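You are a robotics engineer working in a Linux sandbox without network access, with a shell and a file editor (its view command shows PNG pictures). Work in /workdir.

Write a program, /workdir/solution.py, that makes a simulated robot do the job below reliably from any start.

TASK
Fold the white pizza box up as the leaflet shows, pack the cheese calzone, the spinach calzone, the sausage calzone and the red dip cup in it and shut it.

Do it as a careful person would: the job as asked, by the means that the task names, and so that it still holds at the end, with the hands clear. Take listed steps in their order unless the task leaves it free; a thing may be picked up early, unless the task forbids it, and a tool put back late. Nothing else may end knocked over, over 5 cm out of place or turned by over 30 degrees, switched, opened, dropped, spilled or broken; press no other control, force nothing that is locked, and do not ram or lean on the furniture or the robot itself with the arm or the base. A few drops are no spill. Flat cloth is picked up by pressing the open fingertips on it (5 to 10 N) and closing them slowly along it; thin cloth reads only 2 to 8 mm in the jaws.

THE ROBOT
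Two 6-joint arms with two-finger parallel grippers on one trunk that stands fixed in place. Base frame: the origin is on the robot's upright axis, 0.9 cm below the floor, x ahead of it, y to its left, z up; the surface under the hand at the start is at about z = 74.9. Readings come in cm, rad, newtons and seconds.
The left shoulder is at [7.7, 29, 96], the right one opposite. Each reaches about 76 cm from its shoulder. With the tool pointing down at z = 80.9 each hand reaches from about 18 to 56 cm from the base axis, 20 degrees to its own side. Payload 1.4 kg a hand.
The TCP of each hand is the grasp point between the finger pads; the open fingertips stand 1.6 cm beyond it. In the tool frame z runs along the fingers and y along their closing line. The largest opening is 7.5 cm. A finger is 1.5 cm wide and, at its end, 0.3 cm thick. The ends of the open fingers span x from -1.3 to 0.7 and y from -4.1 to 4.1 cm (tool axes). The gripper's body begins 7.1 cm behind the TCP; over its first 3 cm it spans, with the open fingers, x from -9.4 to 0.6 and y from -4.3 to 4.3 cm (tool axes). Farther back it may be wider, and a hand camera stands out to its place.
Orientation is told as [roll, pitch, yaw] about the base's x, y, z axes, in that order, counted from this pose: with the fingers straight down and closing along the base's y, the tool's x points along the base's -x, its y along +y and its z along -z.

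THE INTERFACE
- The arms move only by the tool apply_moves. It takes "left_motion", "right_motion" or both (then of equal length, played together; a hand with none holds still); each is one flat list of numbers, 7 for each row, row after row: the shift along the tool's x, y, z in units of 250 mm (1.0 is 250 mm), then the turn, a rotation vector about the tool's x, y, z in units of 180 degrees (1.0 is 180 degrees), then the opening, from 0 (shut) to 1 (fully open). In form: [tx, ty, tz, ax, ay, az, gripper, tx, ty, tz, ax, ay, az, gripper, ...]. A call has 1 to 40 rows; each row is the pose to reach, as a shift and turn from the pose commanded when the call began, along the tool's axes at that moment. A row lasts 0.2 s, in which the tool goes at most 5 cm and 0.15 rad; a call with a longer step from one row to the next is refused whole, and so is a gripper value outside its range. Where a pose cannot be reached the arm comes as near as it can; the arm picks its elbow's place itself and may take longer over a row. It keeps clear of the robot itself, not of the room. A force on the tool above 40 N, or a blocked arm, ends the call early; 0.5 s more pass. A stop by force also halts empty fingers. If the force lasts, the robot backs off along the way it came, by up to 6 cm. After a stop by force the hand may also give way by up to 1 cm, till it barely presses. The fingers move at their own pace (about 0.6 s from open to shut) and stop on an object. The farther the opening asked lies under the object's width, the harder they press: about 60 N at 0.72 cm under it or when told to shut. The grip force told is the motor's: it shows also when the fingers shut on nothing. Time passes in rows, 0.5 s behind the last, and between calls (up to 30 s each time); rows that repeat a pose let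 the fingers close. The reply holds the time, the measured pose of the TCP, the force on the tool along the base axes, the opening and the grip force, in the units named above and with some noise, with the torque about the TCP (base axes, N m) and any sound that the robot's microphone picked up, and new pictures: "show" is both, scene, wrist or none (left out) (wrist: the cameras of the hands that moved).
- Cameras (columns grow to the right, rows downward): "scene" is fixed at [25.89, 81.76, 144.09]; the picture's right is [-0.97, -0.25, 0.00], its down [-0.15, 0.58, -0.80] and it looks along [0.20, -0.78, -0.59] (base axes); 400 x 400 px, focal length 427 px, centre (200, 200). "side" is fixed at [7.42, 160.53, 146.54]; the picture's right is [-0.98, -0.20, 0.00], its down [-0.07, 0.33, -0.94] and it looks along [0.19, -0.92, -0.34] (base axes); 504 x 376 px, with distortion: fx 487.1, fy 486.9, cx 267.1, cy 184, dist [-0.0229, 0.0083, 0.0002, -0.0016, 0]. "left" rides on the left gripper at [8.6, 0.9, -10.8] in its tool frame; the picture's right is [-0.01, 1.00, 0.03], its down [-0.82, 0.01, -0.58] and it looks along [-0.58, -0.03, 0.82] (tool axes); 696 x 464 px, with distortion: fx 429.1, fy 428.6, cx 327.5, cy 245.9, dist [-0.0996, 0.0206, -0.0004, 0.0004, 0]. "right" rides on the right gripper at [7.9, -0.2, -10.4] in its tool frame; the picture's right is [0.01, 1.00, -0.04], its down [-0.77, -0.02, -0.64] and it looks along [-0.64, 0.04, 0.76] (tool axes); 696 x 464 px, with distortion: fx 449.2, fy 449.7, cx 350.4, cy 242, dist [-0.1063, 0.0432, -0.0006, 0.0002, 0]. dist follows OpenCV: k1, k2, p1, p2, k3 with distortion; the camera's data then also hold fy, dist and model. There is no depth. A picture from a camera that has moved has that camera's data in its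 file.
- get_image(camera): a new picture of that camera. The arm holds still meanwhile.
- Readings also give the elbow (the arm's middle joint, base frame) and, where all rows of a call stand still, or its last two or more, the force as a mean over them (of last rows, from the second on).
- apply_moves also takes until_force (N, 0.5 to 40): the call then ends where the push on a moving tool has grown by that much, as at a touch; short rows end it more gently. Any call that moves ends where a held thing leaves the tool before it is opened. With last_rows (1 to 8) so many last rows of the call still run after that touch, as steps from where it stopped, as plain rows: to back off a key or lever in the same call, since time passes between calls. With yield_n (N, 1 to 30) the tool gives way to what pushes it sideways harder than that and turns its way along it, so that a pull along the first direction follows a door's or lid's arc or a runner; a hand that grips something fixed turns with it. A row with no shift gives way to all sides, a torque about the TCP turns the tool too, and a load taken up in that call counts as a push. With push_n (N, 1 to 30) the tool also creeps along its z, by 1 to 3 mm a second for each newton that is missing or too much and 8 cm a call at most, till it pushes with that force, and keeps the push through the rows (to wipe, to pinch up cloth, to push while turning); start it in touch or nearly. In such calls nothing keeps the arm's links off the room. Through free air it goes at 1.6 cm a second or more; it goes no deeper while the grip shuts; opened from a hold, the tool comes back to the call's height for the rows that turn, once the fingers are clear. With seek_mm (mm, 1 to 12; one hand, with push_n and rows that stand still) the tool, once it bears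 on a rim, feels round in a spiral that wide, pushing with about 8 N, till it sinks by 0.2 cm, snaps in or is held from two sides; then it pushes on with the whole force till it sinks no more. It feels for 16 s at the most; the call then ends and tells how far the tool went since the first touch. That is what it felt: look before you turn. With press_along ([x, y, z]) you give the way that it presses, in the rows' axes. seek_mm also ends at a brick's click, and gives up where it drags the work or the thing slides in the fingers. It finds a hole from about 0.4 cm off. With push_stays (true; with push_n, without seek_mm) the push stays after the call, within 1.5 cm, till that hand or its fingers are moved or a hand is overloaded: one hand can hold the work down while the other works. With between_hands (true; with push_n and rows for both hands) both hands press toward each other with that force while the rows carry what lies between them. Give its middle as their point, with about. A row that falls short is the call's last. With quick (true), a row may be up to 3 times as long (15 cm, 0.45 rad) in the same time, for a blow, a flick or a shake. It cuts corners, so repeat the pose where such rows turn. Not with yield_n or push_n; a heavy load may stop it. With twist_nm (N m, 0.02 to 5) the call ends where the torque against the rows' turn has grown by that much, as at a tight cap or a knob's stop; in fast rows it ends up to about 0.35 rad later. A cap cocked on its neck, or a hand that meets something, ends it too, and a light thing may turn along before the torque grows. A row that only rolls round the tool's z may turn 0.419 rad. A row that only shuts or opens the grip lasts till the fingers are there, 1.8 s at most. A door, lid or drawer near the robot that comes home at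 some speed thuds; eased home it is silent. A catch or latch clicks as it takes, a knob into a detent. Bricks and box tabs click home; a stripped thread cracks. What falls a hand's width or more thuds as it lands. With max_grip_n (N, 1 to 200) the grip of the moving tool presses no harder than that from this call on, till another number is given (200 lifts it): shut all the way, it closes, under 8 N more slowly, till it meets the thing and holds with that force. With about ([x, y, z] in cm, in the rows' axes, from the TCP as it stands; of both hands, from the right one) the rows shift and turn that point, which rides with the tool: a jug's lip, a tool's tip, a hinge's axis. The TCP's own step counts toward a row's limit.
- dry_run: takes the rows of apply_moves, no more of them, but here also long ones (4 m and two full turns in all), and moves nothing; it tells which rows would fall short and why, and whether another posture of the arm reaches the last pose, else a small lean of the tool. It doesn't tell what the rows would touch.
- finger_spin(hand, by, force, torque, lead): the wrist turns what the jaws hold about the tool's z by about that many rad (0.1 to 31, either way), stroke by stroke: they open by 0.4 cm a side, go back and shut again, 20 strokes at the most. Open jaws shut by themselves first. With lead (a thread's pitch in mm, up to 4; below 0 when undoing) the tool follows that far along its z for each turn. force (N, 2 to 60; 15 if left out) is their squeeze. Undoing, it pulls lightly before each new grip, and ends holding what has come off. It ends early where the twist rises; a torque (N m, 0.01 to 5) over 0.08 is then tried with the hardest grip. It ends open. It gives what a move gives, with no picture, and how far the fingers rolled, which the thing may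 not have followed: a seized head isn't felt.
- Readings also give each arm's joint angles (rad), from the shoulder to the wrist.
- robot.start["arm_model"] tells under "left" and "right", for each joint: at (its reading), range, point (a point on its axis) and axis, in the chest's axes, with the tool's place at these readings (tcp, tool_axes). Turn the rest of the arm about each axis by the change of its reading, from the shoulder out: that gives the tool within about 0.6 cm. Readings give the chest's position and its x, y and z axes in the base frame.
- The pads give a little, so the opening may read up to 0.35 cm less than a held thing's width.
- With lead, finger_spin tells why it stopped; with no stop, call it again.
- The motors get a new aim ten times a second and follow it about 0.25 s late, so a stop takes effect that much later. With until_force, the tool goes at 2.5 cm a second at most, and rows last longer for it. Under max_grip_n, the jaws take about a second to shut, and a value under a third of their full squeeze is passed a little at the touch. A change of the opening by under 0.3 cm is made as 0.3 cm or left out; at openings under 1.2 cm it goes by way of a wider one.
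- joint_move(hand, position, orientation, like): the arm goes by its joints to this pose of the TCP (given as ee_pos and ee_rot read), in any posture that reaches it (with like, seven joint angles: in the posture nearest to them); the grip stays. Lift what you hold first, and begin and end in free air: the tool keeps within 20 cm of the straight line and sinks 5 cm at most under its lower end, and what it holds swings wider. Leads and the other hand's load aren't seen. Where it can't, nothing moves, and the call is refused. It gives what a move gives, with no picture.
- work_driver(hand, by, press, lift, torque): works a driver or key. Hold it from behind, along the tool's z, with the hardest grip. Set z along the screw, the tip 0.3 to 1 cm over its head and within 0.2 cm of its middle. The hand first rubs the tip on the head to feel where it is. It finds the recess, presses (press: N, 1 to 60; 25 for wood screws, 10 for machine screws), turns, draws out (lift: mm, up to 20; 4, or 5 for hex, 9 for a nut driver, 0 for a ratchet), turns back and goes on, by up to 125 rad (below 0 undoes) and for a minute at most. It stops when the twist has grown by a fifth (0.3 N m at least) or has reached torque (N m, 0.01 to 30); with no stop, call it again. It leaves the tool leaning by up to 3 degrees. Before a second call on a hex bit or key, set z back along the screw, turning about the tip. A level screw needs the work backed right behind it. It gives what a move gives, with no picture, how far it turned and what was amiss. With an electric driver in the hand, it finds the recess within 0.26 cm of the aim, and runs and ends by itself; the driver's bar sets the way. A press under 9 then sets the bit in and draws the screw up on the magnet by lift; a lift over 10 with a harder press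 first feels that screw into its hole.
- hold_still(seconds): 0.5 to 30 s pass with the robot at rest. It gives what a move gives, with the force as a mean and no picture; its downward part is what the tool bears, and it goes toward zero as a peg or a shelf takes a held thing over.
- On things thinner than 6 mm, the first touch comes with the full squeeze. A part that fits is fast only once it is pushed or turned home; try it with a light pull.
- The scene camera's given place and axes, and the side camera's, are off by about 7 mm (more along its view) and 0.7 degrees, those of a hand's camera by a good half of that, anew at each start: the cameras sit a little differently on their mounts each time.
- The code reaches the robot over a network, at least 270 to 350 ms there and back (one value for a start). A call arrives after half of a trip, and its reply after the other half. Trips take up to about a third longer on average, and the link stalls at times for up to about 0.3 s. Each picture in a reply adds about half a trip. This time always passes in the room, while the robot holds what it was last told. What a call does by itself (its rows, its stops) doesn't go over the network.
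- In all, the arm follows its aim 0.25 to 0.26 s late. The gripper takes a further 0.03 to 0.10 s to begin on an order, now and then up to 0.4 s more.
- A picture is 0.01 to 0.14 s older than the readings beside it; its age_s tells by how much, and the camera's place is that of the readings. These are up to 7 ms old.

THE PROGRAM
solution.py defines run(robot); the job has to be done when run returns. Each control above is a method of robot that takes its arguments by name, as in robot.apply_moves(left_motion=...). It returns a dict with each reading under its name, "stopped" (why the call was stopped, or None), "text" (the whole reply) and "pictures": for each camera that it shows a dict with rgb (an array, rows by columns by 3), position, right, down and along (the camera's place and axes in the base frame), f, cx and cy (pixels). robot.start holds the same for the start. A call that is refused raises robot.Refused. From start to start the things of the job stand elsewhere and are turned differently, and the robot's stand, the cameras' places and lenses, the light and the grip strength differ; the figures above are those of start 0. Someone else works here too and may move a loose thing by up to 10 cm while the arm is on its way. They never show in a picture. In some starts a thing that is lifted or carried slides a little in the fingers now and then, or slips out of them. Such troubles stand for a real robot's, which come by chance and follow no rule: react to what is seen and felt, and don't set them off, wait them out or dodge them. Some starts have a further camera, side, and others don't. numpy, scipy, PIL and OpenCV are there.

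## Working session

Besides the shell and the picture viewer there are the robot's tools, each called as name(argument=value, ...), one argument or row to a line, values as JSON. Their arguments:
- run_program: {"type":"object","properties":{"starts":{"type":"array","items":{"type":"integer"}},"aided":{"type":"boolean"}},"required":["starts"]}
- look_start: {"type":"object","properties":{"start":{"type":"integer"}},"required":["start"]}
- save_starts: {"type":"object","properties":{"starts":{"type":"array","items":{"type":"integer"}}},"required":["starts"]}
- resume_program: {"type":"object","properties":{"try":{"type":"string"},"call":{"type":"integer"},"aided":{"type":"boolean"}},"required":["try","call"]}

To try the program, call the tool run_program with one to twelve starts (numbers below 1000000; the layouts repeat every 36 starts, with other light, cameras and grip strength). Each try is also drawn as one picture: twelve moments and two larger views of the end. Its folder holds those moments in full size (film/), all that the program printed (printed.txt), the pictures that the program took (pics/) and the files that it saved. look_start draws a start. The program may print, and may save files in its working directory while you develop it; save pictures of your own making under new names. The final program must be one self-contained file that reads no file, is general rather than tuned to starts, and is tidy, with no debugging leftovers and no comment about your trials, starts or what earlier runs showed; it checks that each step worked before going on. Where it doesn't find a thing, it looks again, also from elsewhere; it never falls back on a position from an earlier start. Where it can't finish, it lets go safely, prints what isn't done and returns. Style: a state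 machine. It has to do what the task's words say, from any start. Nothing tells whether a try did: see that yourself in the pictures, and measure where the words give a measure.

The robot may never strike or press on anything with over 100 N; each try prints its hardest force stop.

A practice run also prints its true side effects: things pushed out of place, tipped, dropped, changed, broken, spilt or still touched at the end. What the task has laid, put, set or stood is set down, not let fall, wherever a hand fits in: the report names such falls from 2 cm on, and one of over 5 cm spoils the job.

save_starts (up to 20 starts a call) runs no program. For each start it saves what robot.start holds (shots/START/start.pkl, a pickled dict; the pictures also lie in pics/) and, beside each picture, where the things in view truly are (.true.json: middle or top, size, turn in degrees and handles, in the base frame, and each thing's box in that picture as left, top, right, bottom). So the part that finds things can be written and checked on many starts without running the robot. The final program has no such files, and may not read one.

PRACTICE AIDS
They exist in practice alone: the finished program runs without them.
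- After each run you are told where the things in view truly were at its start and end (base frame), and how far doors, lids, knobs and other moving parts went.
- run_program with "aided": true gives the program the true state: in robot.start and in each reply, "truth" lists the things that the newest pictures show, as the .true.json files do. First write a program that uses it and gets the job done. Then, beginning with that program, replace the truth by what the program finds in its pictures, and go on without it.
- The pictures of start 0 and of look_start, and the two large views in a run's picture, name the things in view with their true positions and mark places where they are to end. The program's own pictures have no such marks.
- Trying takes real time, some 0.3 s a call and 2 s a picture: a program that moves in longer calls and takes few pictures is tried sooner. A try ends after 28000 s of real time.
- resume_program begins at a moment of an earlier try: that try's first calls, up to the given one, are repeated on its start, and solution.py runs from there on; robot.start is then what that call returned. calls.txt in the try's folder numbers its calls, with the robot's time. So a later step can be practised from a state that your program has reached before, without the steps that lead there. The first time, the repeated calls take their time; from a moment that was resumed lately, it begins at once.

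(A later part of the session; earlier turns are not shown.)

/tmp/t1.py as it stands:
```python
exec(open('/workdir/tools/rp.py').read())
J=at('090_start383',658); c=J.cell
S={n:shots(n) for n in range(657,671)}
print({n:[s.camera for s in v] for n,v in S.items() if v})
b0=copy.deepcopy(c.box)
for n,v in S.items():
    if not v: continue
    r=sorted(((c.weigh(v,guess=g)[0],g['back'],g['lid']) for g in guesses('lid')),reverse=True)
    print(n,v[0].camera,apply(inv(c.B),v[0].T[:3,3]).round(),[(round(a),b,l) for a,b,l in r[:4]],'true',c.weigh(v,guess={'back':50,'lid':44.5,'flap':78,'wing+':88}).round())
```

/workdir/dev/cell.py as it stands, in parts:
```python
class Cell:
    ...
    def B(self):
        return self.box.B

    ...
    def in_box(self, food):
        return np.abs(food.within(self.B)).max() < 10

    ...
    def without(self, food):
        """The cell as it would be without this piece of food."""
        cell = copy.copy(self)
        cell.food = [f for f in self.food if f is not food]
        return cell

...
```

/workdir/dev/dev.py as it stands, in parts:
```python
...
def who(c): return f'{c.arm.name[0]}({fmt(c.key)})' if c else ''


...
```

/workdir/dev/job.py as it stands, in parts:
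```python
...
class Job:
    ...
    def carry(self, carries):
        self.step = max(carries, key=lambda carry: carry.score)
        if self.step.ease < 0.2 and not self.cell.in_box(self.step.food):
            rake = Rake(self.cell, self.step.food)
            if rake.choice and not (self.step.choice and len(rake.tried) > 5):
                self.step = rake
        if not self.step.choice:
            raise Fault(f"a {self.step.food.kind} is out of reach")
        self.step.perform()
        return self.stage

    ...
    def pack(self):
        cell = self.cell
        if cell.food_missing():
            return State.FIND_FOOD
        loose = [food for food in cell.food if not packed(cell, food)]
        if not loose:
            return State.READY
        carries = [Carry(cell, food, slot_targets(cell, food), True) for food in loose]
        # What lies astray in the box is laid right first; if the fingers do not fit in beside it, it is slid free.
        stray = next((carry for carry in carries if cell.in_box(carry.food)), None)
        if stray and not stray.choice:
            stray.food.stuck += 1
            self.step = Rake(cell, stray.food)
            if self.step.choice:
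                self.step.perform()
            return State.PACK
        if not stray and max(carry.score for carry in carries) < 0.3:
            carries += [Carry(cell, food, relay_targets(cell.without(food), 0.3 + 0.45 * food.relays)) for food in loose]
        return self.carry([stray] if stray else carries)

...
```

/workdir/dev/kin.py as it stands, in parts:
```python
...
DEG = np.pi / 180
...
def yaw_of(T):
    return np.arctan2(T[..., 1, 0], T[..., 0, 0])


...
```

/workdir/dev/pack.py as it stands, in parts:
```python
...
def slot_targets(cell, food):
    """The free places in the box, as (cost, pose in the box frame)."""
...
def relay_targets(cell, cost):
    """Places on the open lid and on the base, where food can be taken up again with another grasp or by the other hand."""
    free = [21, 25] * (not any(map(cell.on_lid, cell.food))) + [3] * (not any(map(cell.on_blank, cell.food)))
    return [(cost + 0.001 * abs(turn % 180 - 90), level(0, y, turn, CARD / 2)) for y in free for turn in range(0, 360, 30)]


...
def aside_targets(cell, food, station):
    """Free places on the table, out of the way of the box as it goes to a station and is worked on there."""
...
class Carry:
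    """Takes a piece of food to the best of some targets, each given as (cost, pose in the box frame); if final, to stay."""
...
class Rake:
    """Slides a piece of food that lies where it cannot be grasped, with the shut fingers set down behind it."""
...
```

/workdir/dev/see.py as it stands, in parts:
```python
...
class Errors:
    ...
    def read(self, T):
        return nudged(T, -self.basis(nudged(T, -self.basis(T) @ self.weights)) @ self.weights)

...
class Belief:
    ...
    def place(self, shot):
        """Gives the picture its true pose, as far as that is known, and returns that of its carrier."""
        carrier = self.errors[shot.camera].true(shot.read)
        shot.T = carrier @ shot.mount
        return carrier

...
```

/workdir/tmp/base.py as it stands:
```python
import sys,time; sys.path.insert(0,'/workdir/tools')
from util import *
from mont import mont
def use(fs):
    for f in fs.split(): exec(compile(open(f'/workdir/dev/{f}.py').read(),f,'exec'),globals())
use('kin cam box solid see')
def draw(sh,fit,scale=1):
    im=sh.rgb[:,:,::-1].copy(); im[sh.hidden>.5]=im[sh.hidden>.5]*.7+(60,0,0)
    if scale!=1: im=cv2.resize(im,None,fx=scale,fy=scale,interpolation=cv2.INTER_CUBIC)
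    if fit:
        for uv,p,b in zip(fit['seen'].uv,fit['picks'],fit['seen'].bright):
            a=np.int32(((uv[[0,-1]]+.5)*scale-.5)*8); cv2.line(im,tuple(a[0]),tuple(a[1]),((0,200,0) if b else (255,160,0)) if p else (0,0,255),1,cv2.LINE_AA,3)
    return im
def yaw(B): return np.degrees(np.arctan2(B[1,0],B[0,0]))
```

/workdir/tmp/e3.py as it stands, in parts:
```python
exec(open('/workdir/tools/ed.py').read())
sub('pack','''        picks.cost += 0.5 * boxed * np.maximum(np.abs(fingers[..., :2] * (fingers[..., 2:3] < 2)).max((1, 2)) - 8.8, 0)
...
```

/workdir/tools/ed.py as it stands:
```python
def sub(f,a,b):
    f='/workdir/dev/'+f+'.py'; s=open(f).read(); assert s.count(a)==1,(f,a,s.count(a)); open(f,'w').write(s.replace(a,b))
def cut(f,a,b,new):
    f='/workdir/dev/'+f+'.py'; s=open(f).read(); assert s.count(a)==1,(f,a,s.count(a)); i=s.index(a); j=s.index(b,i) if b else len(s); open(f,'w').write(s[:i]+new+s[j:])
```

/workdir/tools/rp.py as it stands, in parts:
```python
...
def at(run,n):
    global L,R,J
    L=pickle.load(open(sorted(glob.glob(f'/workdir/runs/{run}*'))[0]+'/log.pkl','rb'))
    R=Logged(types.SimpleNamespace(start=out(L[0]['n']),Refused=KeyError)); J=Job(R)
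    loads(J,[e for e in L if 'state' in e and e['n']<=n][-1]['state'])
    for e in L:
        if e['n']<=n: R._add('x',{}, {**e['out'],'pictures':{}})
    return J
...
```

```bash
cd /workdir && cat dev/pack.py
```

```text
# Places in the box (x, y, turn). At each, the inner finger comes down beside the end of the one before it.
SLOTS = [(-3.0, -5.0, 0), (5.35, -2.6, 90), (3.0, 5.7, 180), (-5.35, 3.8, 270)]


@functools.cache
def grasps(kind):
    """Poses of the hand in the frame of a piece of food, with their costs."""
    if kind == "cup":
        choices = itertools.product(range(0, 360, 20), [0], range(-45, 41, 5), (0, -5, 5), [0])
    else:
        choices = itertools.product((0, 180), (0, -7, 7, -14, 14), range(-45, 41, 5), (0, -5, 5), (0, -1.2, 1.2))
    out, hand = {}, hand_spheres(7.5)
    for turn, skew, tilt, cant, along in choices:
        R = rz((turn + skew) * DEG) @ rot(X * cant * DEG) @ rot(Y * tilt * DEG) @ DOWN
        low = hand[:, :3] @ R[2] - hand[:, 3]
        if low[hand[:, 2] < -2.5].min() > low.min() + 0.4 and not (skew and along):
            T = frame(R, (along - 0.9 * R[0, 2], -0.9 * R[1, 2], 0.3 * (not cant) - low.min()))
            out[turn, skew, tilt, cant, along] = T, 0.0022 * skew ** 2 + 0.004 * abs(tilt) + 0.17 * abs(cant) + 0.2 * abs(along)
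    return out


def food_spheres(cell, pieces):
    """Spheres of these pieces of food, in the box frame; a far one keeps the list from being empty."""
    return np.vstack([moved(inv(cell.B), f.spheres(cell.table)) for f in pieces] + [(0, 0, -99, 0)])


def packed(cell, food):
    """Whether a piece of food lies where one was set down in the box, clear of where the lid's wings and flap come down."""
    if food.stuck > 3:
        return cell.in_box(food)
    S = moved(inv(cell.B), food.spheres(0))
    inside = (np.abs(S[:, :2] - (0, 0.7)) - (0, 0.4)).max(1) + S[:, 3] < (9.3 if food.kind == "cup" else 9.9)
    return inside.all() and any(np.linalg.norm(place - food.within(cell.B)) < 2.5 for place in cell.laid)


def slot_targets(cell, food):
    """The free places in the box, as (cost, pose in the box frame)."""
    others = list(filter(cell.in_box, cell.without(food).food))
    taken = {np.linalg.norm(np.array(SLOTS)[:, :2] - f.within(cell.B), axis=1).argmin() for f in others}
    if food.kind == "cup":
        targets = [(0, level(5.4 * np.sign(x), 0.5 + 5.6 * np.sign(y), turn, CARD / 2))
                   for k, (x, y, _) in enumerate(SLOTS) if k not in taken for turn in range(0, 360, 30)]
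    else:
        targets = [((0.1 + 0.15 * flipped) * ((k + 1) % 4 not in taken), level(*slot, CARD / 2) @ level(0, 0, 180 * flipped))
                   for k, slot in enumerate(SLOTS) if k not in taken for flipped in (0, 1)]
    return [(cost + 0.25 * max(1.2 - gap_between(moved(T, BODY[food.kind]), food_spheres(cell, others)), 0), T)
            for cost, T in targets]


def relay_targets(cell, cost):
    """Places on the open lid and on the base, where food can be taken up again with another grasp or by the other hand."""
    free = [21, 25] * (not any(map(cell.on_lid, cell.food))) + [3] * (not any(map(cell.on_blank, cell.food)))
    return [(cost + 0.001 * abs(turn % 180 - 90), level(0, y, turn, CARD / 2)) for y in free for turn in range(0, 360, 30)]


def awkward(cell, P):
    """The cost of food lying at these places, too far from the shoulders or too near them."""
    reach = np.min([np.linalg.norm(P - arm.chain.base[:2], axis=-1) for arm in cell.arms.values()], 0)
    return 0.03 * np.maximum(np.abs(reach - 37) - 7, 0) + 0.04 * np.maximum(29 - P[..., 0], 0)


def aside_targets(cell, food, station):
    """Free places on the table, out of the way of the box as it goes to a station and is worked on there."""
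    swept = moved(np.array([between(cell.B, station, t) for t in (0, 0.5, 1)]), outline_spheres({})).reshape(-1, 4)
    others = np.vstack([f.spheres(cell.table) for f in cell.food if f is not food] + [swept[:1]])
    poses = np.array([level(x, y, turn, cell.table) for x in range(24, 64, 3) for y in range(-51, 61, 3)
                      for turn in range(0, 180, 30) if np.hypot(*food.place - (x, y)) < 45])
    S = moved(poses, BODY[food.kind][::2])
    on_blank = Blocks(list(box_blocks(station, {}).values()) + list(box_blocks(cell.B, {}).values())).gap(S)
    free = np.min([on_blank - 2.2, gap_between(S, swept) - 2, gap_between(S, others) - 2.5,
                   Blocks([cell.leaflet]).gap(S) - 8, cell.inland(S[..., :3]).min(1) - 3], 0)
    cost = 0.04 * np.maximum(8 - on_blank, 0) + 0.06 * np.maximum(5 - gap_between(S, others), 0)
    cost += awkward(cell, poses[:, :2, 3]) + 0.002 * np.linalg.norm(poses[:, :2, 3] - food.place, axis=1)
    return [(cost[k], inv(cell.B) @ poses[k] @ level(0, 0, turn))
            for k in [k for k in np.argsort(cost) if free[k] > 0][:90] for turn in (0, 180)]


def still_there(cell, arm, food):
    """A last look before the fingers come down beside a piece of food. If it has moved, they go up and look for it."""
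    if food.alarms > 1 or not cell.map(cell.snap(arm.name)).misses(food):
        return True
    place, food.doubt = food.place, 2.0
    cell.watch(view(cell, arm, np.r_[place, cell.table], 38, 7.5))
    food.alarms += np.linalg.norm(food.place - place) < 1
    return False


class Carry:
    """Takes a piece of food to the best of some targets, each given as (cost, pose in the box frame); if final, to stay."""

    LOOK = shift(3, 0, -9)
    changes = ()

    def __init__(self, cell, food, targets, final=False):
        self.cell, self.food, self.targets, self.final = cell, food, targets, final
        self.tried = cell.tried[food]
        self.score, self.ease, self.choice = -9.0, -9.0, None
        self.plan()

    def plan(self):
        cell, table = self.cell.without(self.food), grasps(self.food.kind)
        source, others, boxed = inv(cell.B) @ self.food.pose(cell.table), food_spheres(cell, cell.food), cell.in_box(self.food)
        # A grasp that is not square to a calzone holds less well, which counts for more after a slip.
        picks = Ways(table, lambda *key: table[key][1] + 0.015 * min(len(self.tried), 2) * abs(key[1]),
                     lambda *key: [source @ T for T in (table[key][0] @ self.LOOK, table[key][0], above(table[key][0], 8))],
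                     7.5, margin=-0.5 if boxed else 0.3)
        fingers = moved(picks.poses[:, 1], finger_spheres(7.5))
        picks.cost += 0.4 * np.maximum((0.6 if boxed else 1.8) - gap_between(fingers, others), 0)
        picks.cost += 3 * boxed * np.maximum(np.abs(fingers[..., :2] * (fingers[..., 2:3] < 1.5) - (0, 0.2)).max((1, 2)) - 9, 0)
        # The walls merely guide a finger that brushes them, but the back ears would be bent outward.
        ears = Blocks([block for name, block in box_blocks(np.eye(4), cell.ang).items() if "back ear" in name])
        for arm in cell.arms.values():
            found = {pick.key: pick for pick in picks.rank(cell, arm, cell.B, self.tried) if not pick.blockers}
            self.ease = max([self.ease] + [pick.score for pick in found.values()])
            found = dict(itertools.islice(found.items(), len(self.targets) and 2000 // len(self.targets) + 1))
            if not found:
                continue
            puts = Ways([(*key, n) for key in found for n in range(len(self.targets))],
                        lambda *key: 1 - found[key[:-1]].score + self.targets[key[-1]][0],
                        lambda *key: [above(self.targets[key[-1]][1], z) @ table[key[:-1]][0] for z in (8, 0)], 6, margin=-1.2)
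            puts.cost += 0.4 * np.maximum(0.6 - gap_between(moved(puts.poses[:, 1], finger_spheres(6.5)[::2]), others), 0)
            # No cost rules out the last free place in the box.
            least = self.final * puts.cost.min()
            puts.cost -= least
            put = next((put for put in puts.rank(cell, arm, cell.B) if ears.gap(moved(put.poses[1], hand_spheres(6.5))) > 0.4), None)
            if put and put.score - least > self.score:
                self.score, self.choice = put.score - least, put

    def perform(self):
        cell, food, arm = self.cell, self.food, self.choice.arm
        cell.park(arm.other)
        grasp, expected = grasps(food.kind)[self.choice.key[:-1]][0], food.pose(cell.table)
        arm.go(expected @ grasp @ self.LOOK, 7.5, show="wrist")
        food.doubt += 1
        cell.watch()
        if food.kind == "cup":
            food.yaw = yaw_of(expected)
        distance, angle = apart(food.pose(cell.table), expected)
        if food not in cell.food or distance > 2 or angle > 0.2 or self.final and packed(cell, food):
            return
        self.tried.append((arm.name, self.choice.key[:-1]))
        arm.line(above(food.pose(cell.table) @ grasp, 6.5 if cell.in_box(food) else 3.2))
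        arm.settle(0.2)
        if still_there(cell, arm, food):
            self.bring(arm, self.pick(arm, grasp))

    def bring(self, arm, held):
        """Sets the food down at its target or, if the box is no longer there, where it came from."""
        cell, target = self.cell, self.targets[self.choice.key[-1]][1]
        arm.go(cell.B @ above(target, 8) @ held, show="wrist")
        try:
            cell.confirm_box()
        except Fault:
            arm.go(self.food.pose(cell.table + 8) @ held)
            self.put(arm, held, self.food.pose(cell.table + CARD))
            raise
        self.put(arm, held, cell.B @ target)

    def pick(self, arm, grasp):
        """Takes the food low down with a light grip; gives the hand's pose in the food's frame."""
        cell, food = self.cell, self.food
        T = food.pose(cell.table) @ grasp
        arm.line(above(T, 0.3), step=0.8)
        arm.settle(0.2)
        touch_down(arm, T, TIP)
        floor = lowest(moved(arm.pose(), finger_spheres(7.5))) + 0.1
        # The hand keeps a height best when it comes to it from above.
        T = food.pose(floor) @ grasp
        arm.line([above(T, 2), T], step=0.8)
        for _ in range(2):
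            high = (arm.pose() - T)[2, 3]
            if high > 0.15:
                arm.line(above(arm.target(), -high))
        arm.send([arm.slack()], 0, 10, max_grip_n=4)
        self.feel(arm)
        held = inv(food.pose(floor)) @ arm.pose()
        held[:2, 3] += held[:2, 1] * ((grasp - held)[:2, 3] @ held[:2, 1])
        cell.food.remove(food)
        arm.burden = moved(inv(held), BODY[food.kind])
        arm.line(above(T, 7.5 if cell.on_blank(food) else 3), step=0.8)
        self.feel(arm)
        return held

    def feel(self, arm):
        if not 4.0 < arm.width < 6.3:
            raise Fault(f"the {self.food.kind} is not between the fingers")

    def put(self, arm, held, target):
        cell, food = self.cell, self.food
        arm.line(above(target, np.clip((arm.target() - target @ held)[2, 3] - 0.8, 2, 6.8)) @ held)
        arm.settle(0.4)
        arm.line(target @ held, step=0.8)
        arm.settle(0.3, 2)
        self.feel(arm)
        if self.final:
            cell.laid.append((inv(cell.B) @ target)[:2, 3])
        arm.jaws(min(7.5, arm.width + 1.2), max_grip_n=200, loose=True)
        food.put(arm.pose() @ inv(held))
        food.relays += cell.on_lid(food)
        cell.food.append(food)
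        arm.burden = arm.burden[:0]
        self.tried.clear()
        arm.rise(9, show="wrist")
        cell.study()
        cell.watch()
        if food.doubt > 0.6:
            cell.watch(view(cell, arm, target[:3, 3], 30))


def strokes(cell, food):
    """The best free ways to slide a piece of food into reach, or off the walls of the box, as {(direction, length): cost}."""
    blocks, boxed, out = Blocks([cell.leaflet] + cell.without(food).things()), cell.in_box(food), {}
    for turn, length in itertools.product(range(0, 360, 20), (1, 2) if boxed else (6, 11, 17)):
        path = food.spheres(cell.table) + np.linspace(0, length, 7)[:, None, None] * np.r_[rz(turn * DEG) @ X, 0]
        gap = np.minimum(blocks.gap(path), cell.inland(path[..., :3]).min(1) - 3)
        if boxed:
            costs = 0.2 * np.maximum(np.abs(moved(inv(cell.B), path)[..., :2]).max(1) - 6.5, 0).sum(1)
        else:
            costs = awkward(cell, path[..., :2].mean(1))
        gain = costs[0] - costs[-1]
        if gain > -0.05 and (gap[1:] > np.clip(gap[0] - 0.2, -0.7, 2)).all():
            out[turn, length] = 0.05 * max(6 - gap[-1], 0) + 0.016 * length - 2 * gain
    return dict(sorted(out.items(), key=lambda item: item[1])[:12])


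class Rake:
    """Slides a piece of food that lies where it cannot be grasped, with the shut fingers set down behind it."""

    STANCES = stances((0, 15, 30, 42, 51, 58), 30)
    changes = ()

    def __init__(self, cell, food):
        self.cell, self.food, self.tried = cell, food, cell.tried["Rake", "food"]
        costs, body = strokes(cell, food), food.spheres(0) - (*food.place, 0, 0)
        along = {turn: rz(turn * DEG) @ X for turn, _ in costs}
        rear = {turn: (body[:, 3] - body[:, :3] @ a)[np.abs(body[:, :3] @ cross(Z, a)) < 1.5].max() for turn, a in along.items()}
        # A stroke is made with the tips trailing; the flatter the fingers lie, the more they may rest on the food.
        keys = [(turn, length, behind, *stance) for turn, length in costs for stance, R in self.STANCES.items()
                for behind, flat in ((1.5, -0.1), (0.3, 0.6), (-0.8, 0.7)) if -R[:, 2] @ along[turn] > flat]

        def poses(turn, length, behind, *stance):
            R, a = self.STANCES[stance], along[turn]
            height = max(0, 2 + (behind + 1.3) * R[2, 2] / max(-R[:, 2] @ a, 0.05))
            T = inv(cell.B) @ placed(R, (*food.place, cell.table + height) - (rear[turn] + behind) * a)
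            path = [4 * Z, *np.linspace(0 * a, (length + 1) * a, 5), length * a + 6 * Z]
            return [shift(*way @ cell.B[:3, :3]) @ T for way in path]

        room = -0.8 if cell.in_box(food) else 1.5
        ways = keys and Ways(keys, lambda turn, length, behind, *_: costs[turn, length] + 0.25 * abs(room - behind), poses, 0, margin=0.3)
        choices = [c for arm in cell.arms.values() if ways for c in ways.rank(cell.without(food), arm, cell.B, self.tried)]
        self.choice = max((c for c in choices if not c.blockers), key=lambda c: c.score, default=None)

    def perform(self):
        cell, food, arm = self.cell, self.food, self.choice.arm
        (turn, length), start = self.choice.key[:2], np.r_[food.place, cell.table]
        along, (hover, low) = rz(turn * DEG) @ X, cell.B @ self.choice.poses[:2]
        food.doubt += 1
        cell.watch(view(cell, arm, start, 32))
        if food not in cell.food or np.linalg.norm(food.place - start[:2]) > 1:
            return
        self.tried.append((arm.name, self.choice.key))
        cell.park(arm.other)
        arm.go(hover, 0)
        arm.settle(0.3)
        if not still_there(cell, arm, food):
            return
        arm.line(low, step=0.8)
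        arm.bear(-2.5 * Z)
        arm.nudge((length + 1) * along, 0.8, push=2 * along - 2 * Z, loose=True)
        arm.rise(6, -along)
        food.put(shift(*length * along) @ food.pose(0))
        shots = view(cell, arm, start + 0.6 * length * along, 38)
        if cell.in_box(food):
            cell.box.loosen(1.5, 3)
            cell.study(shots)
        cell.watch(shots)
```

```bash
cd /workdir && cat tmp/t1.py; cat tools/rp.py; cat mk; sed -n 1,140p dev/plan.py
```

```text
exec(open('/workdir/tools/rp.py').read())
J=at('100_start437',615); c=J.cell
f=[f for f in c.food if not c.in_box(f)][0]
k=Carry(c,f,slot_targets(c,f),True); print(k.score,who(k.choice))
k=Carry(c,f,relay_targets(c.without(f),0.75)); print(k.score,who(k.choice))
J=at('098_start437',509); c=J.cell
f=[f for f in c.food if c.in_box(f) and f.kind=='calzone'][0]
r=Rake(c,f); print(r.choice and (who(r.choice), r.choice.score))
"""replay helpers: J=at(RUN,n) gives the job with the state saved at or before n; shots(n) pictures of call n"""
import pickle,glob,sys,types
for m in 'head kin cam box solid see things arm cell plan folds lid pack job dev'.split(): exec(open(f'/workdir/dev/{m}.py').read())
def out(n):
    o=dict(L[n-L[0]['n']]['out']) if L[1]['n']==L[0]['n']+1 else dict(next(e for e in L if e['n']==n)['out'])
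    o['pictures']={c:{**p,'rgb':cv2.imdecode(p['png'],1)[:,:,::-1].copy()} for c,p in o['pictures'].items()}; return o
def at(run,n):
    global L,R,J
    L=pickle.load(open(sorted(glob.glob(f'/workdir/runs/{run}*'))[0]+'/log.pkl','rb'))
    R=Logged(types.SimpleNamespace(start=out(L[0]['n']),Refused=KeyError)); J=Job(R)
    loads(J,[e for e in L if 'state' in e and e['n']<=n][-1]['state'])
    for e in L:
        if e['n']<=n: R._add('x',{}, {**e['out'],'pictures':{}})
    return J
def shots(n): J.cell.take(out(n)); return J.cell.fresh
def draw(shot,fit):
    im=shot.rgb[:,:,::-1].copy()
    for uv,p in zip(fit['seen'].uv,fit['picks']):
        for q in uv[::2]: cv2.circle(im,tuple(int(round(v)) for v in q),1,(0,200,0) if p else (0,0,255),-1)
    return im
#!/bin/bash
# ./mk [extra dev modules]   or   ./mk final
cd /workdir; M="head kin cam box solid see things arm cell plan folds lid pack job"
if [ "$1" != final ]; then M="$M $@ dev"; fi
python3 - $M <<'P'
import sys
open('solution.py','w').write('\n\n\n'.join(open(f'dev/{m}.py').read().strip('\n') for m in sys.argv[1:])+'\n')
P
python3 -m py_compile solution.py
Choice = collections.namedtuple("Choice", "score arm key poses spheres blockers")
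Plan = collections.namedtuple("Plan", "score work help")
NO_PLAN = Plan(-9.0, None, None)
# Where the weight of the blank acts, in the box frame.
WEIGHT = np.array([0.0, 8.5, 0.0])


def stances(tilts, step):
    """Orientations of the hand, by (tilt, direction of the tilt, turn about the fingers)."""
    return {(t, a, s): rot(rz(a * DEG) @ Y * t * DEG) @ rz(s * DEG) @ DOWN
            for t in tilts for a in range(0, 360, step if t else 360) for s in range(0, 360, step)}


STANCES = stances((0, 15, 30, 42), 45)


def middle(name):
    """Where the middle of a panel's free edge lies along its crease."""
    outline = PANELS[name][3]
    y = apply(inv(crease(name)), np.c_[outline, np.zeros(len(outline))])[:, 1]
    return (y.min() + y.max()) / 2 + (1.5 * np.sign(y.sum()) if "wing" in name else 0)


def upright(fore, flip):
    """Tool orientation in a crease's frame: closing across the crease, leaning along it."""
    return aim((0, 0, 0), (0, np.tan(fore * DEG), -1), (0, flip, 0))[:3, :3]


def corner(R, y=0.0):
    """The lower corner of a fingertip, in the tool frame."""
    return np.array([0.6 if R[2, 0] < 0 else -0.6, y, 1.55])


def placed(R, place, y=0.0):
    return frame(R, place - R @ corner(R, y))


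def leaning(fore, flip, roll, place, finger=0.0):
    """Pose, in a crease's frame, with the fingertip that stands so far outward at a place; and that fingertip."""
    U = upright(fore, flip)
    R, y = bent(roll)[:3, :3] @ U, np.sign(U[0, 1]) * finger
    return placed(R, np.asarray(place, float), y), corner(R, y)


class Ways:
    """The ways in which a hand can do something: for each key a cost and the poses passed, at these openings."""

    def __init__(self, keys, cost, poses, widths, touching=(), margin=1.0):
        self.keys = list(keys)
        self.cost = np.array([cost(*key) for key in self.keys], float)
        self.poses = np.array([poses(*key) for key in self.keys])
        self.widths, self.touching, self.margin = np.array(widths, float), touching, margin
        self.marks = []

    def resting(self, point, cost):
        """Adds a cost that depends on how far inside the table's edges a point of each way lies."""
        self.marks.append((np.array([point(*key) for key in self.keys]), cost))
        return self

    def rank(self, cell, arm, B, tried=()):
        """The choices that this arm has with the box at B, the best first. What was tried before counts less."""
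        # A box that has yet to be moved there may stop a little short.
        cost = self.cost + sum(more(cell.inland(apply(B, points)) - 1.2 * (B is not cell.B)) for points, more in self.marks)
        for name, key in tried:
            cost = cost + 0.25 * (name == arm.name) * np.mean(np.array(self.keys) == np.array(key), 1) ** 2
        P = B @ self.poses
        Q = arm.chain.ik(P)[0]
        room = arm.chain.ik(arm.err.roughly_read(P, Q))[1].min(1)
        smooth = np.abs(np.diff(Q, axis=1)).max((1, 2), initial=0) < 2
        ease = np.minimum(room / 0.35, 1)
        fit = np.nonzero(smooth & (room > 0.06) & (ease - cost > -0.4))[0]
        if not len(fit):
            return []
        S = arm_spheres(arm.chain, Q[fit], self.widths)
        own, bulk, sparse, S = own_gap(arm.chain, S), S[:, :, BULK], S[:, :, SPARSE], S.reshape(len(fit), -1, 4)
        blocks = Blocks(cell.fixed() + [b for n, b in box_blocks(B, cell.ang).items()
                                        if n not in self.touching and b[0][2, 2] < 0.999])
        free = np.min([own, (blocks.gap(bulk) - self.margin) / 2, (lowest(bulk) - cell.table - 0.6) / 1.2], (0, 2))
        low = S[..., 2] - S[..., 3] < cell.table + 4
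        hit = np.zeros((len(fit), len(cell.food)), bool)
        for k, food in enumerate(cell.food):
            hit[np.nonzero(low)[0][gap_between(S[low][:, None], food.spheres(cell.table)) < self.margin], k] = True
        score = np.minimum(ease[fit], free) - cost[fit] - 2 * hit @ [food.toll for food in cell.food]
        return [Choice(score[k], arm, self.keys[fit[k]], self.poses[fit[k]], sparse[k],
                       list(itertools.compress(cell.food, hit[k]))) for k in np.argsort(-score) if free[k] > 0]

    def best(self, cell, *arms):
        choices = [choice for arm in arms for choice in self.rank(cell, arm, cell.B)[:1]]
        return max(choices, key=lambda choice: choice.score, default=None)


@functools.cache
def holds(*ys):
    """The ways to hold the blank down with shut fingers."""
    return Ways([(x, y, *stance) for x in (-6, 0, 6) for y in ys for stance in STANCES],
                lambda x, y, tilt, *_: 0.004 * tilt,
                lambda x, y, *stance: [placed(STANCES[stance], np.array([x, y, z])) for z in (CARD / 2, 6)],
                0).resting(lambda x, y, *_: (x, y, 0), lambda inland: 9 * (inland < 2))


def view(cell, arm, point, distance, width=0.0, slant=np.zeros(3)):
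    """A picture of a point from about this far above, slanting either way along a direction as far as the arm can."""
    mount = cell.mounts[arm.name]
    sight = unit(mount[:3, :3] @ (0, -0.22 if width else -0.28, 1))

    def cost(*stance):
        return 0.6 * min(np.linalg.norm(STANCES[stance] @ sight + unit(Z + s * slant)) for s in (1, -1))

    def poses(*stance):
        R = STANCES[stance]
        return [inv(cell.B) @ frame(R, point - R @ (mount[:3, 3] + distance * sight))]

    choice = Ways(STANCES, cost, poses, width, margin=2).best(cell, arm)
    if not choice:
        return []
    cell.park(arm.other)
    arm.go(cell.B @ choice.poses[0], width, show="wrist")
    return cell.fresh


def overview(cell, point, distance, slant=np.zeros(3)):
    """Pictures of a point of the box by both hands in turn."""
    return [shot for arm in cell.arms.values()
            for shot in view(cell, arm, apply(cell.B, point), distance, slant=cell.B[:3, :3] @ slant)]


def press(arm, T, force):
    """Lowers the fingertips to the pose T and presses them down."""
    arm.line([above(T, 1), T, above(T, -0.4)], step=1.2)
    arm.bear(-force * Z)


class Step:
    """A piece of work on the box, by one hand (ways) and perhaps with the help of the other (helps)."""

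    ways = helps = swept = None
    STATION = (40.5, 15, 177)

    def __init__(self, cell, name):
        self.cell, self.name, self.C, self.changes = cell, name, crease(name, cell.ang), [name]
```

```bash
cd /workdir && export OMP_NUM_THREADS=1 && cat > tmp/t1.py <<'E'
exec(open('/workdir/tools/rp.py').read())
J=at('104_start437',570); c=J.cell
print(c.B[:2,3], yaw_of(c.B)/DEG, [(f.kind,f.place.round(1),round(f.yaw/DEG),c.in_box(f)) for f in c.food])
f=[f for f in c.food if not c.in_box(f)][0]
k=Carry(c,f,slot_targets(c,f),True); print('slot',k.score,k.ease,k.choice and who(k.choice))
k=Carry(c,f,relay_targets(c.without(f),0.3)); print('relay',k.score,k.choice and who(k.choice))
k=Carry(c,f,relay_targets(c.without(f),0.3),True); print('relay nocut',k.score,k.choice and who(k.choice))
k=Carry(c,f,aside_targets(c,f,c.B)); print('aside',k.score,k.choice and who(k.choice))
r=Rake(c,f); print(r.choice and (who(r.choice), r.choice.score))
E
python3 tmp/t1.py
```

```text
[42.47118662 10.2050956 ] 178.89238625732582 [('calzone', array([48. ,  6.8]), 268, np.True_), ('calzone', array([24.4, 43.9]), 169, np.False_), ('calzone', array([36.9, 13.5]), 90, np.True_), ('cup', array([36.6,  4. ]), 0, np.True_)]
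slot -9.0 0.6379582352735013 None
relay -9.0 None
relay nocut -0.7238483811193896 l(180,-7,30,0,0,7)
aside 0.594452922762162 l(180,0,25,0,-1.2,4)
('l(40,6,1.5,30,0,300)', np.float64(1.5055539413770984))
```

```bash
cd /workdir && export OMP_NUM_THREADS=1 && cat > tmp/e.py <<'E'
exec(open('/workdir/tools/ed.py').read())
sub('job','''        return self.carry([stray] if stray else carries)''','''        if not any(carry.choice for carry in carries):
            carries = [Carry(cell, food, aside_targets(cell, food, cell.B)) for food in loose]
        return self.carry([stray] if stray else carries)''')
sub('job','''if self.step.ease < 0.2 and not self.cell.in_box(self.step.food):''','''if (self.step.ease < 0.2 or not self.step.choice) and not self.cell.in_box(self.step.food):''')
sub('pack','room = -0.8 if cell.in_box(food) else 1.5','room = 0.3 if cell.in_box(food) else 1.5')
E
python3 tmp/e.py && ./mk x8 && (time python3 tools/mock.py 0 3 6) 2>&1 | tail -12; cat dev/x8.py; cat dev/dev.py
```

```text
0 [639] END CHECK faults 0 cpu 40 moves 7 carries 7
3 [648] END CHECK faults 0 cpu 44 moves 9 carries 6
6 [622] END CHECK faults 0 cpu 45 moves 6 carries 7

real	2m19.312s
user	1m47.636s
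sys	0m22.853s
MAXFAULT = 9
Job.VISITS.update({State.SHUT: 8, State.PACK: 20, State.FIND_FOOD: 7})
# ---- development only ----
import pickle as _pk, time as _time, sys as _sys, base64 as _b64, zlib as _zl
TRUE = {'right side': 'side+', 'left side': 'side-', 'front wall': 'front', 'wall top': 'rim', 'inner wall': 'inner', 'back wall': 'back', 'lid': 'lid', 'lid flap': 'flap',
        'right lid wing': 'wing+', 'left lid wing': 'wing-', 'right front ear': 'front ear+', 'left front ear': 'front ear-', 'right back ear': 'back ear+', 'left back ear': 'back ear-'}
MOCK = False; ECHO = False; STOP = globals().get('STOP'); BLOB = globals().get('BLOB'); MAXFAULT = globals().get('MAXFAULT', 6)
def short(n): return n.replace('front ear', 'fe').replace('back ear', 'be').replace('side', 's').replace('wing', 'w')
def fmt(k): return ','.join(f'{v:g}' for v in k)


class Logged:
    def __init__(s, robot):
        s._r = robot; s.start = robot.start; s.Refused = robot.Refused; s.log = []; s.n = 0; s.lines = []; s.tru = dict.fromkeys(PANELS, 0.0); s.food = {}; s.b = None; s.peak = {}
        s._add('start', {}, robot.start)
    def _add(s, name, kw, o):
        d = {k: v for k, v in o.items() if k not in ('pictures',)}; d['pictures'] = {}
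        for c, p in (o.get('pictures') or {}).items():
            if not MOCK: p = dict(p); p['png'] = cv2.imencode('.png', p.pop('rgb')[:, :, ::-1])[1]; d['pictures'][c] = p
        f = _sys._getframe(2); names = []
        while f and f.f_code.co_name != 'visit': names.append(f.f_code.co_name); f = f.f_back
        s.log.append(dict(n=s.n, call=name, kw=kw, out=d, tag='<'.join(n for n in names if n not in ('call', 'send', 'advance', 'perform', 'g', 'wrapped'))[:60]))
        T = {t['name']: t for t in o.get('truth', [])}
        for k, v in TRUE.items():
            if 'white pizza box ' + k in T: s.tru[v] = T['white pizza box ' + k]['now']; s.peak[v] = max(s.peak.get(v, 0), s.tru[v])
        s.food.update({n: t for n, t in T.items() if 'calzone' in n or 'dip cup' in n}); s.b = T.get('white pizza box', s.b)
        if o.get('heard'): s.say('  heard', o['heard'])
    def say(s, *a):
        s.lines.append(f'[{s.n}] ' + ' '.join(map(str, a)))
        if ECHO: print(s.lines[-1], flush=True)
    def __getattr__(s, name):
        f = getattr(s._r, name)
        def g(**kw):
            o = f(**kw); s.n += 1; s._add(name, kw, o); return o
        return g


def patch(cls, name):
    def deco(g):
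        f = getattr(cls, name)
        def wrapped(*a, **k): return g(f, *a, **k)
        setattr(cls, name, wrapped)
    return deco


def who(c): return f'{c.arm.name[0]}({fmt(c.key)})' if c else ''


@patch(Step, 'perform')
def g(f, s, plan):
    R.peak = {}; R.notes = []; n0 = R.n
    try: f(s, plan)
    finally:
        c = s.cell; names = family('front') + ['side+', 'side-', 'front ear+', 'front ear-'] if isinstance(s, Roll) else family('back') + ['back ear+', 'back ear-'] if s.name == 'lid' else family(s.name)[:2] + [PANELS[s.name][0]] * ('ear' in s.name or s.name == 'inner')
        R.say(f'{n0}', type(s).__name__, short(s.name), who(plan.work), who(plan.help), f'v{plan.score:.2f}', *R.notes, f'^{R.peak.get(s.name, 0):.0f}', *[f'{short(n)}={R.tru[n]:.0f}({c.ang[n]:.0f})' for n in names],
              f'| {c.B[0, 3]:.1f} {c.B[1, 3]:.1f} {yaw_of(c.B) / DEG % 360:.0f}', *([f"e{R.b['centre'][0] - c.B[0, 3]:.1f},{R.b['centre'][1] - c.B[1, 3]:.1f},{wrap(R.b['yaw'] * DEG - yaw_of(c.B)) / DEG:.0f}"] if R.b and not MOCK else []))


@patch(Fold, 'swing')
def g(f, s, *a, **k):
    n = R.n; r = f(s, *a, **k); R.notes.append(f'sw{r:.0f}/{R.n - n}'); return r


@patch(Sweep, 'meet_edge')
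def g(f, s, *a):
    C = s.C; r = f(s, *a); R.notes.append(f'm{(inv(C) @ s.C)[0, 3]:.1f}'); return r


@patch(ShutLid, 'follow')
def g(f, s, arm, key, start, end, *a):
    if end in (150, 161.5) and not MOCK: R.get_image(camera='scene')
    return f(s, arm, key, start, end, *a)


@patch(Carry, 'pick')
def g(f, s, arm, grasp):
    r = f(s, arm, grasp); R.notes.append(f'w{arm.width} d{(r - grasp)[:3, 3].round(1)}'); return r


@patch(Carry, 'perform')
def g(f, s):
    R.notes = []; n0 = R.n; p = s.food.place
    try: f(s)
    finally:
        T = s.targets[s.choice.key[-1]][1]; t = min(R.food.values(), key=lambda t: np.linalg.norm(s.food.place - t['centre'][:2]), default=None)
        R.say(n0, 'Carry', s.food.kind, p.round(), who(s.choice), f'v{s.score:.2f} to {T[:2, 3].round(1)}{yaw_of(T) / DEG:.0f}', *R.notes, 'seen', apply(inv(s.cell.B), np.r_[s.food.place, 0])[:2].round(1), f'{s.food.doubt:.1f}',
              *(['true', apply(inv(level(*R.b['centre'][:2], R.b['yaw'], R.b['centre'][2])), t['centre']).round(1), t['tilt']] if t and not MOCK else []))


@patch(Map, 'misses')
def g(f, s, food):
    r = f(s, food); rim = s.silhouette(apply(food.pose(0), LOOKS[food.kind][0]))[0]; n = s.fit(food.kind, s.tint(food.kind), food.place)
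    R.say('  hover', food.kind, 'MISS' * bool(r), f'shown {s.at(s.shown, rim).mean():.2f}', n and f'off {n.off(food):.2f} score {n.score:.2f}'); return r


@patch(Rake, 'perform')
def g(f, s):
    n0 = R.n; p = s.food.place; nm = min(R.food, key=lambda n: np.linalg.norm(p - R.food[n]['centre'][:2]), default=None); t0 = R.food.get(nm)
    try: f(s)
    finally:
        t = R.food.get(nm)
        R.say(n0, 'Rake', nm and nm[:3], p.round(), who(s.choice), f'v{s.choice.score:.2f}', *(['true', np.round(t0['centre'][:2]), t0['yaw'], np.round(t['centre'][:2]), t['yaw']] if t and not MOCK else []))


@patch(Belief, 'study')
def g(f, s, shot):
    r = f(s, shot)
    if r[1] < 0 and s is J.cell.box: R.say('  disagrees', shot.camera, round(r[0]))
    return r


CASES = []; CHEAT = globals().get('CHEAT')
@patch(Cell, 'inspect')
def g(f, c, shots, names):
    if not MOCK:
        S = [{**{k: v for k, v in s.__dict__.items() if k not in ('rgb', 'grey', 'light', 'warmth')}, 'png': cv2.imencode('.png', s.rgb[:, :, ::-1])[1], 'hidden': cv2.imencode('.png', s.hidden.astype(np.uint8))[1]} for s in shots]
        CASES.append(dict(n=R.n, step=type(J.step).__name__, names=list(names), shots=S, tru=dict(R.tru), b=R.b, box=copy.deepcopy({k: v for k, v in c.box.__dict__.items() if k != 'errors'}),
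                          weights={n: e.weights.copy() for n, e in c.box.errors.items()}, food=[dict(x.__dict__) for x in c.food], edges=c.edges, tfood=copy.deepcopy(R.food), leaflet=c.leaflet))
    try: f(c, shots, names)
    finally:
        bad = [n for n, a in c.ang.items() if abs(a - R.tru[n]) > (18 if n in ('rim', 'inner') else 8)] if R.b and not MOCK else []
        if bad: R.say('  MISREAD', *[f'{short(n)}={R.tru[n]:.0f}({c.ang[n]:.0f})' for n in bad])
        if bad and CHEAT: c.box.assume(LATCHED if R.tru['rim'] > 65 and R.tru['front'] > 80 else {n: R.tru[n] for n in family('front')} if c.box.latched else {}); c.box.assume({n: R.tru[n] for n in bad if not (c.box.latched and n in LATCHED)})


def dumps(j):
    c = j.cell; d = {k: v for k, v in c.__dict__.items() if k not in ('robot', 'arms', 'box', 'fresh', 'food', 'tried')}
    K = {k: v for k, v in c.box.__dict__.items() if k != 'errors'}; K['P'] = np.linalg.cholesky(K['P'] + 1e-9 * np.eye(len(K['P']))).astype(np.float32)
    return _zl.compress(_pk.dumps(({n: {k: v for k, v in a.__dict__.items() if k not in ('cell', 'chain', 'err')} for n, a in c.arms.items()}, {n: e.weights for n, e in c.box.errors.items()}, K, d,
                                   [f.__dict__ for f in c.food], {k: v for k, v in c.tried.items() if isinstance(k, tuple)}, j.state.name, j.stage.name, R.n)))


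def loads(j, blob):
    c = j.cell; A, E, K, d, F, tried, state, stage, R.n = _pk.loads(_zl.decompress(blob)); c.__dict__.update(d); L = K['P'].astype(float); K['P'] = L @ L.T; c.box.__dict__.update(K)
    for n in A: c.arms[n].__dict__.update(A[n])
    for n in E: c.box.errors[n].weights = E[n]
    c.food = [Food.__new__(Food) for _ in F]
    for f, v in zip(c.food, F): f.toll = 0.12; f.alarms = f.relays = 0; f.__dict__.update(v); f.stuck = 0
    c.tried.update(tried); j.state, j.stage, j.first = State[state], State[stage], []


@patch(Job, 'visit')
def g(f, j, state):
    if not MOCK: R.log[-1]['state'] = dumps(j)
    if state.name == STOP or j.visits[State.RECOVER] >= MAXFAULT: return State.DONE
    t = _time.process_time(); nxt = f(j, state); c = j.cell
    if nxt is State.RECOVER: R.say('FAULT', state.name, j.trouble[:110])
    elif state in (State.SURVEY, State.RECOVER, State.FIND_FOOD, State.CHECK, State.READY):
        R.say(state.name, f'{c.B[:3, 3].round(1)} {yaw_of(c.B) / DEG % 360:.0f}', R.b and (R.b['centre'], R.b['yaw']), f'inland {c.edges and c.inland(c.B[:3, 3]).round(1)}', *[f'{x.kind[:2]}{x.place.round()}' for x in c.food],
              *([a.offset[:3, 3].round(1) for a in c.arms.values()] if state is State.SURVEY else [f'{short(n)}={R.tru[n]:.0f}({a:.0f})' for n, a in c.ang.items() if abs(a - R.tru[n]) > 8 or state is State.CHECK and n in ('lid', 'back')] * (not MOCK)))
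    if _time.process_time() - t > 25: R.say('  slow', round(_time.process_time() - t))
    return nxt


def run(robot):
    import traceback
    global R, J
    R = Logged(robot); t = _time.process_time(); J = None
    try:
        J = Job(R)
        if BLOB and robot.start['clock'] > 0: loads(J, _b64.b64decode(BLOB[min(BLOB, key=lambda t: abs(t - robot.start['clock']))]))
        globals().get('main', Job.run)(J)
    except Exception:
        R.say('ERROR', *[l + '\n' for l in traceback.format_exc().split('\n') if l.strip(' ~^')][-9:])
    R.say('END', J and J.stage.name, 'faults', J and J.visits[State.RECOVER], 'cpu', round(_time.process_time() - t))
    if not MOCK: _pk.dump(R.log, open('log.pkl', 'wb')); _pk.dump((robot.start['arm_model'], CASES), open('cases.pkl', 'wb')); open('notes.txt', 'w').write('\n'.join(R.lines) + '\n'); print(R.lines[-1])
```

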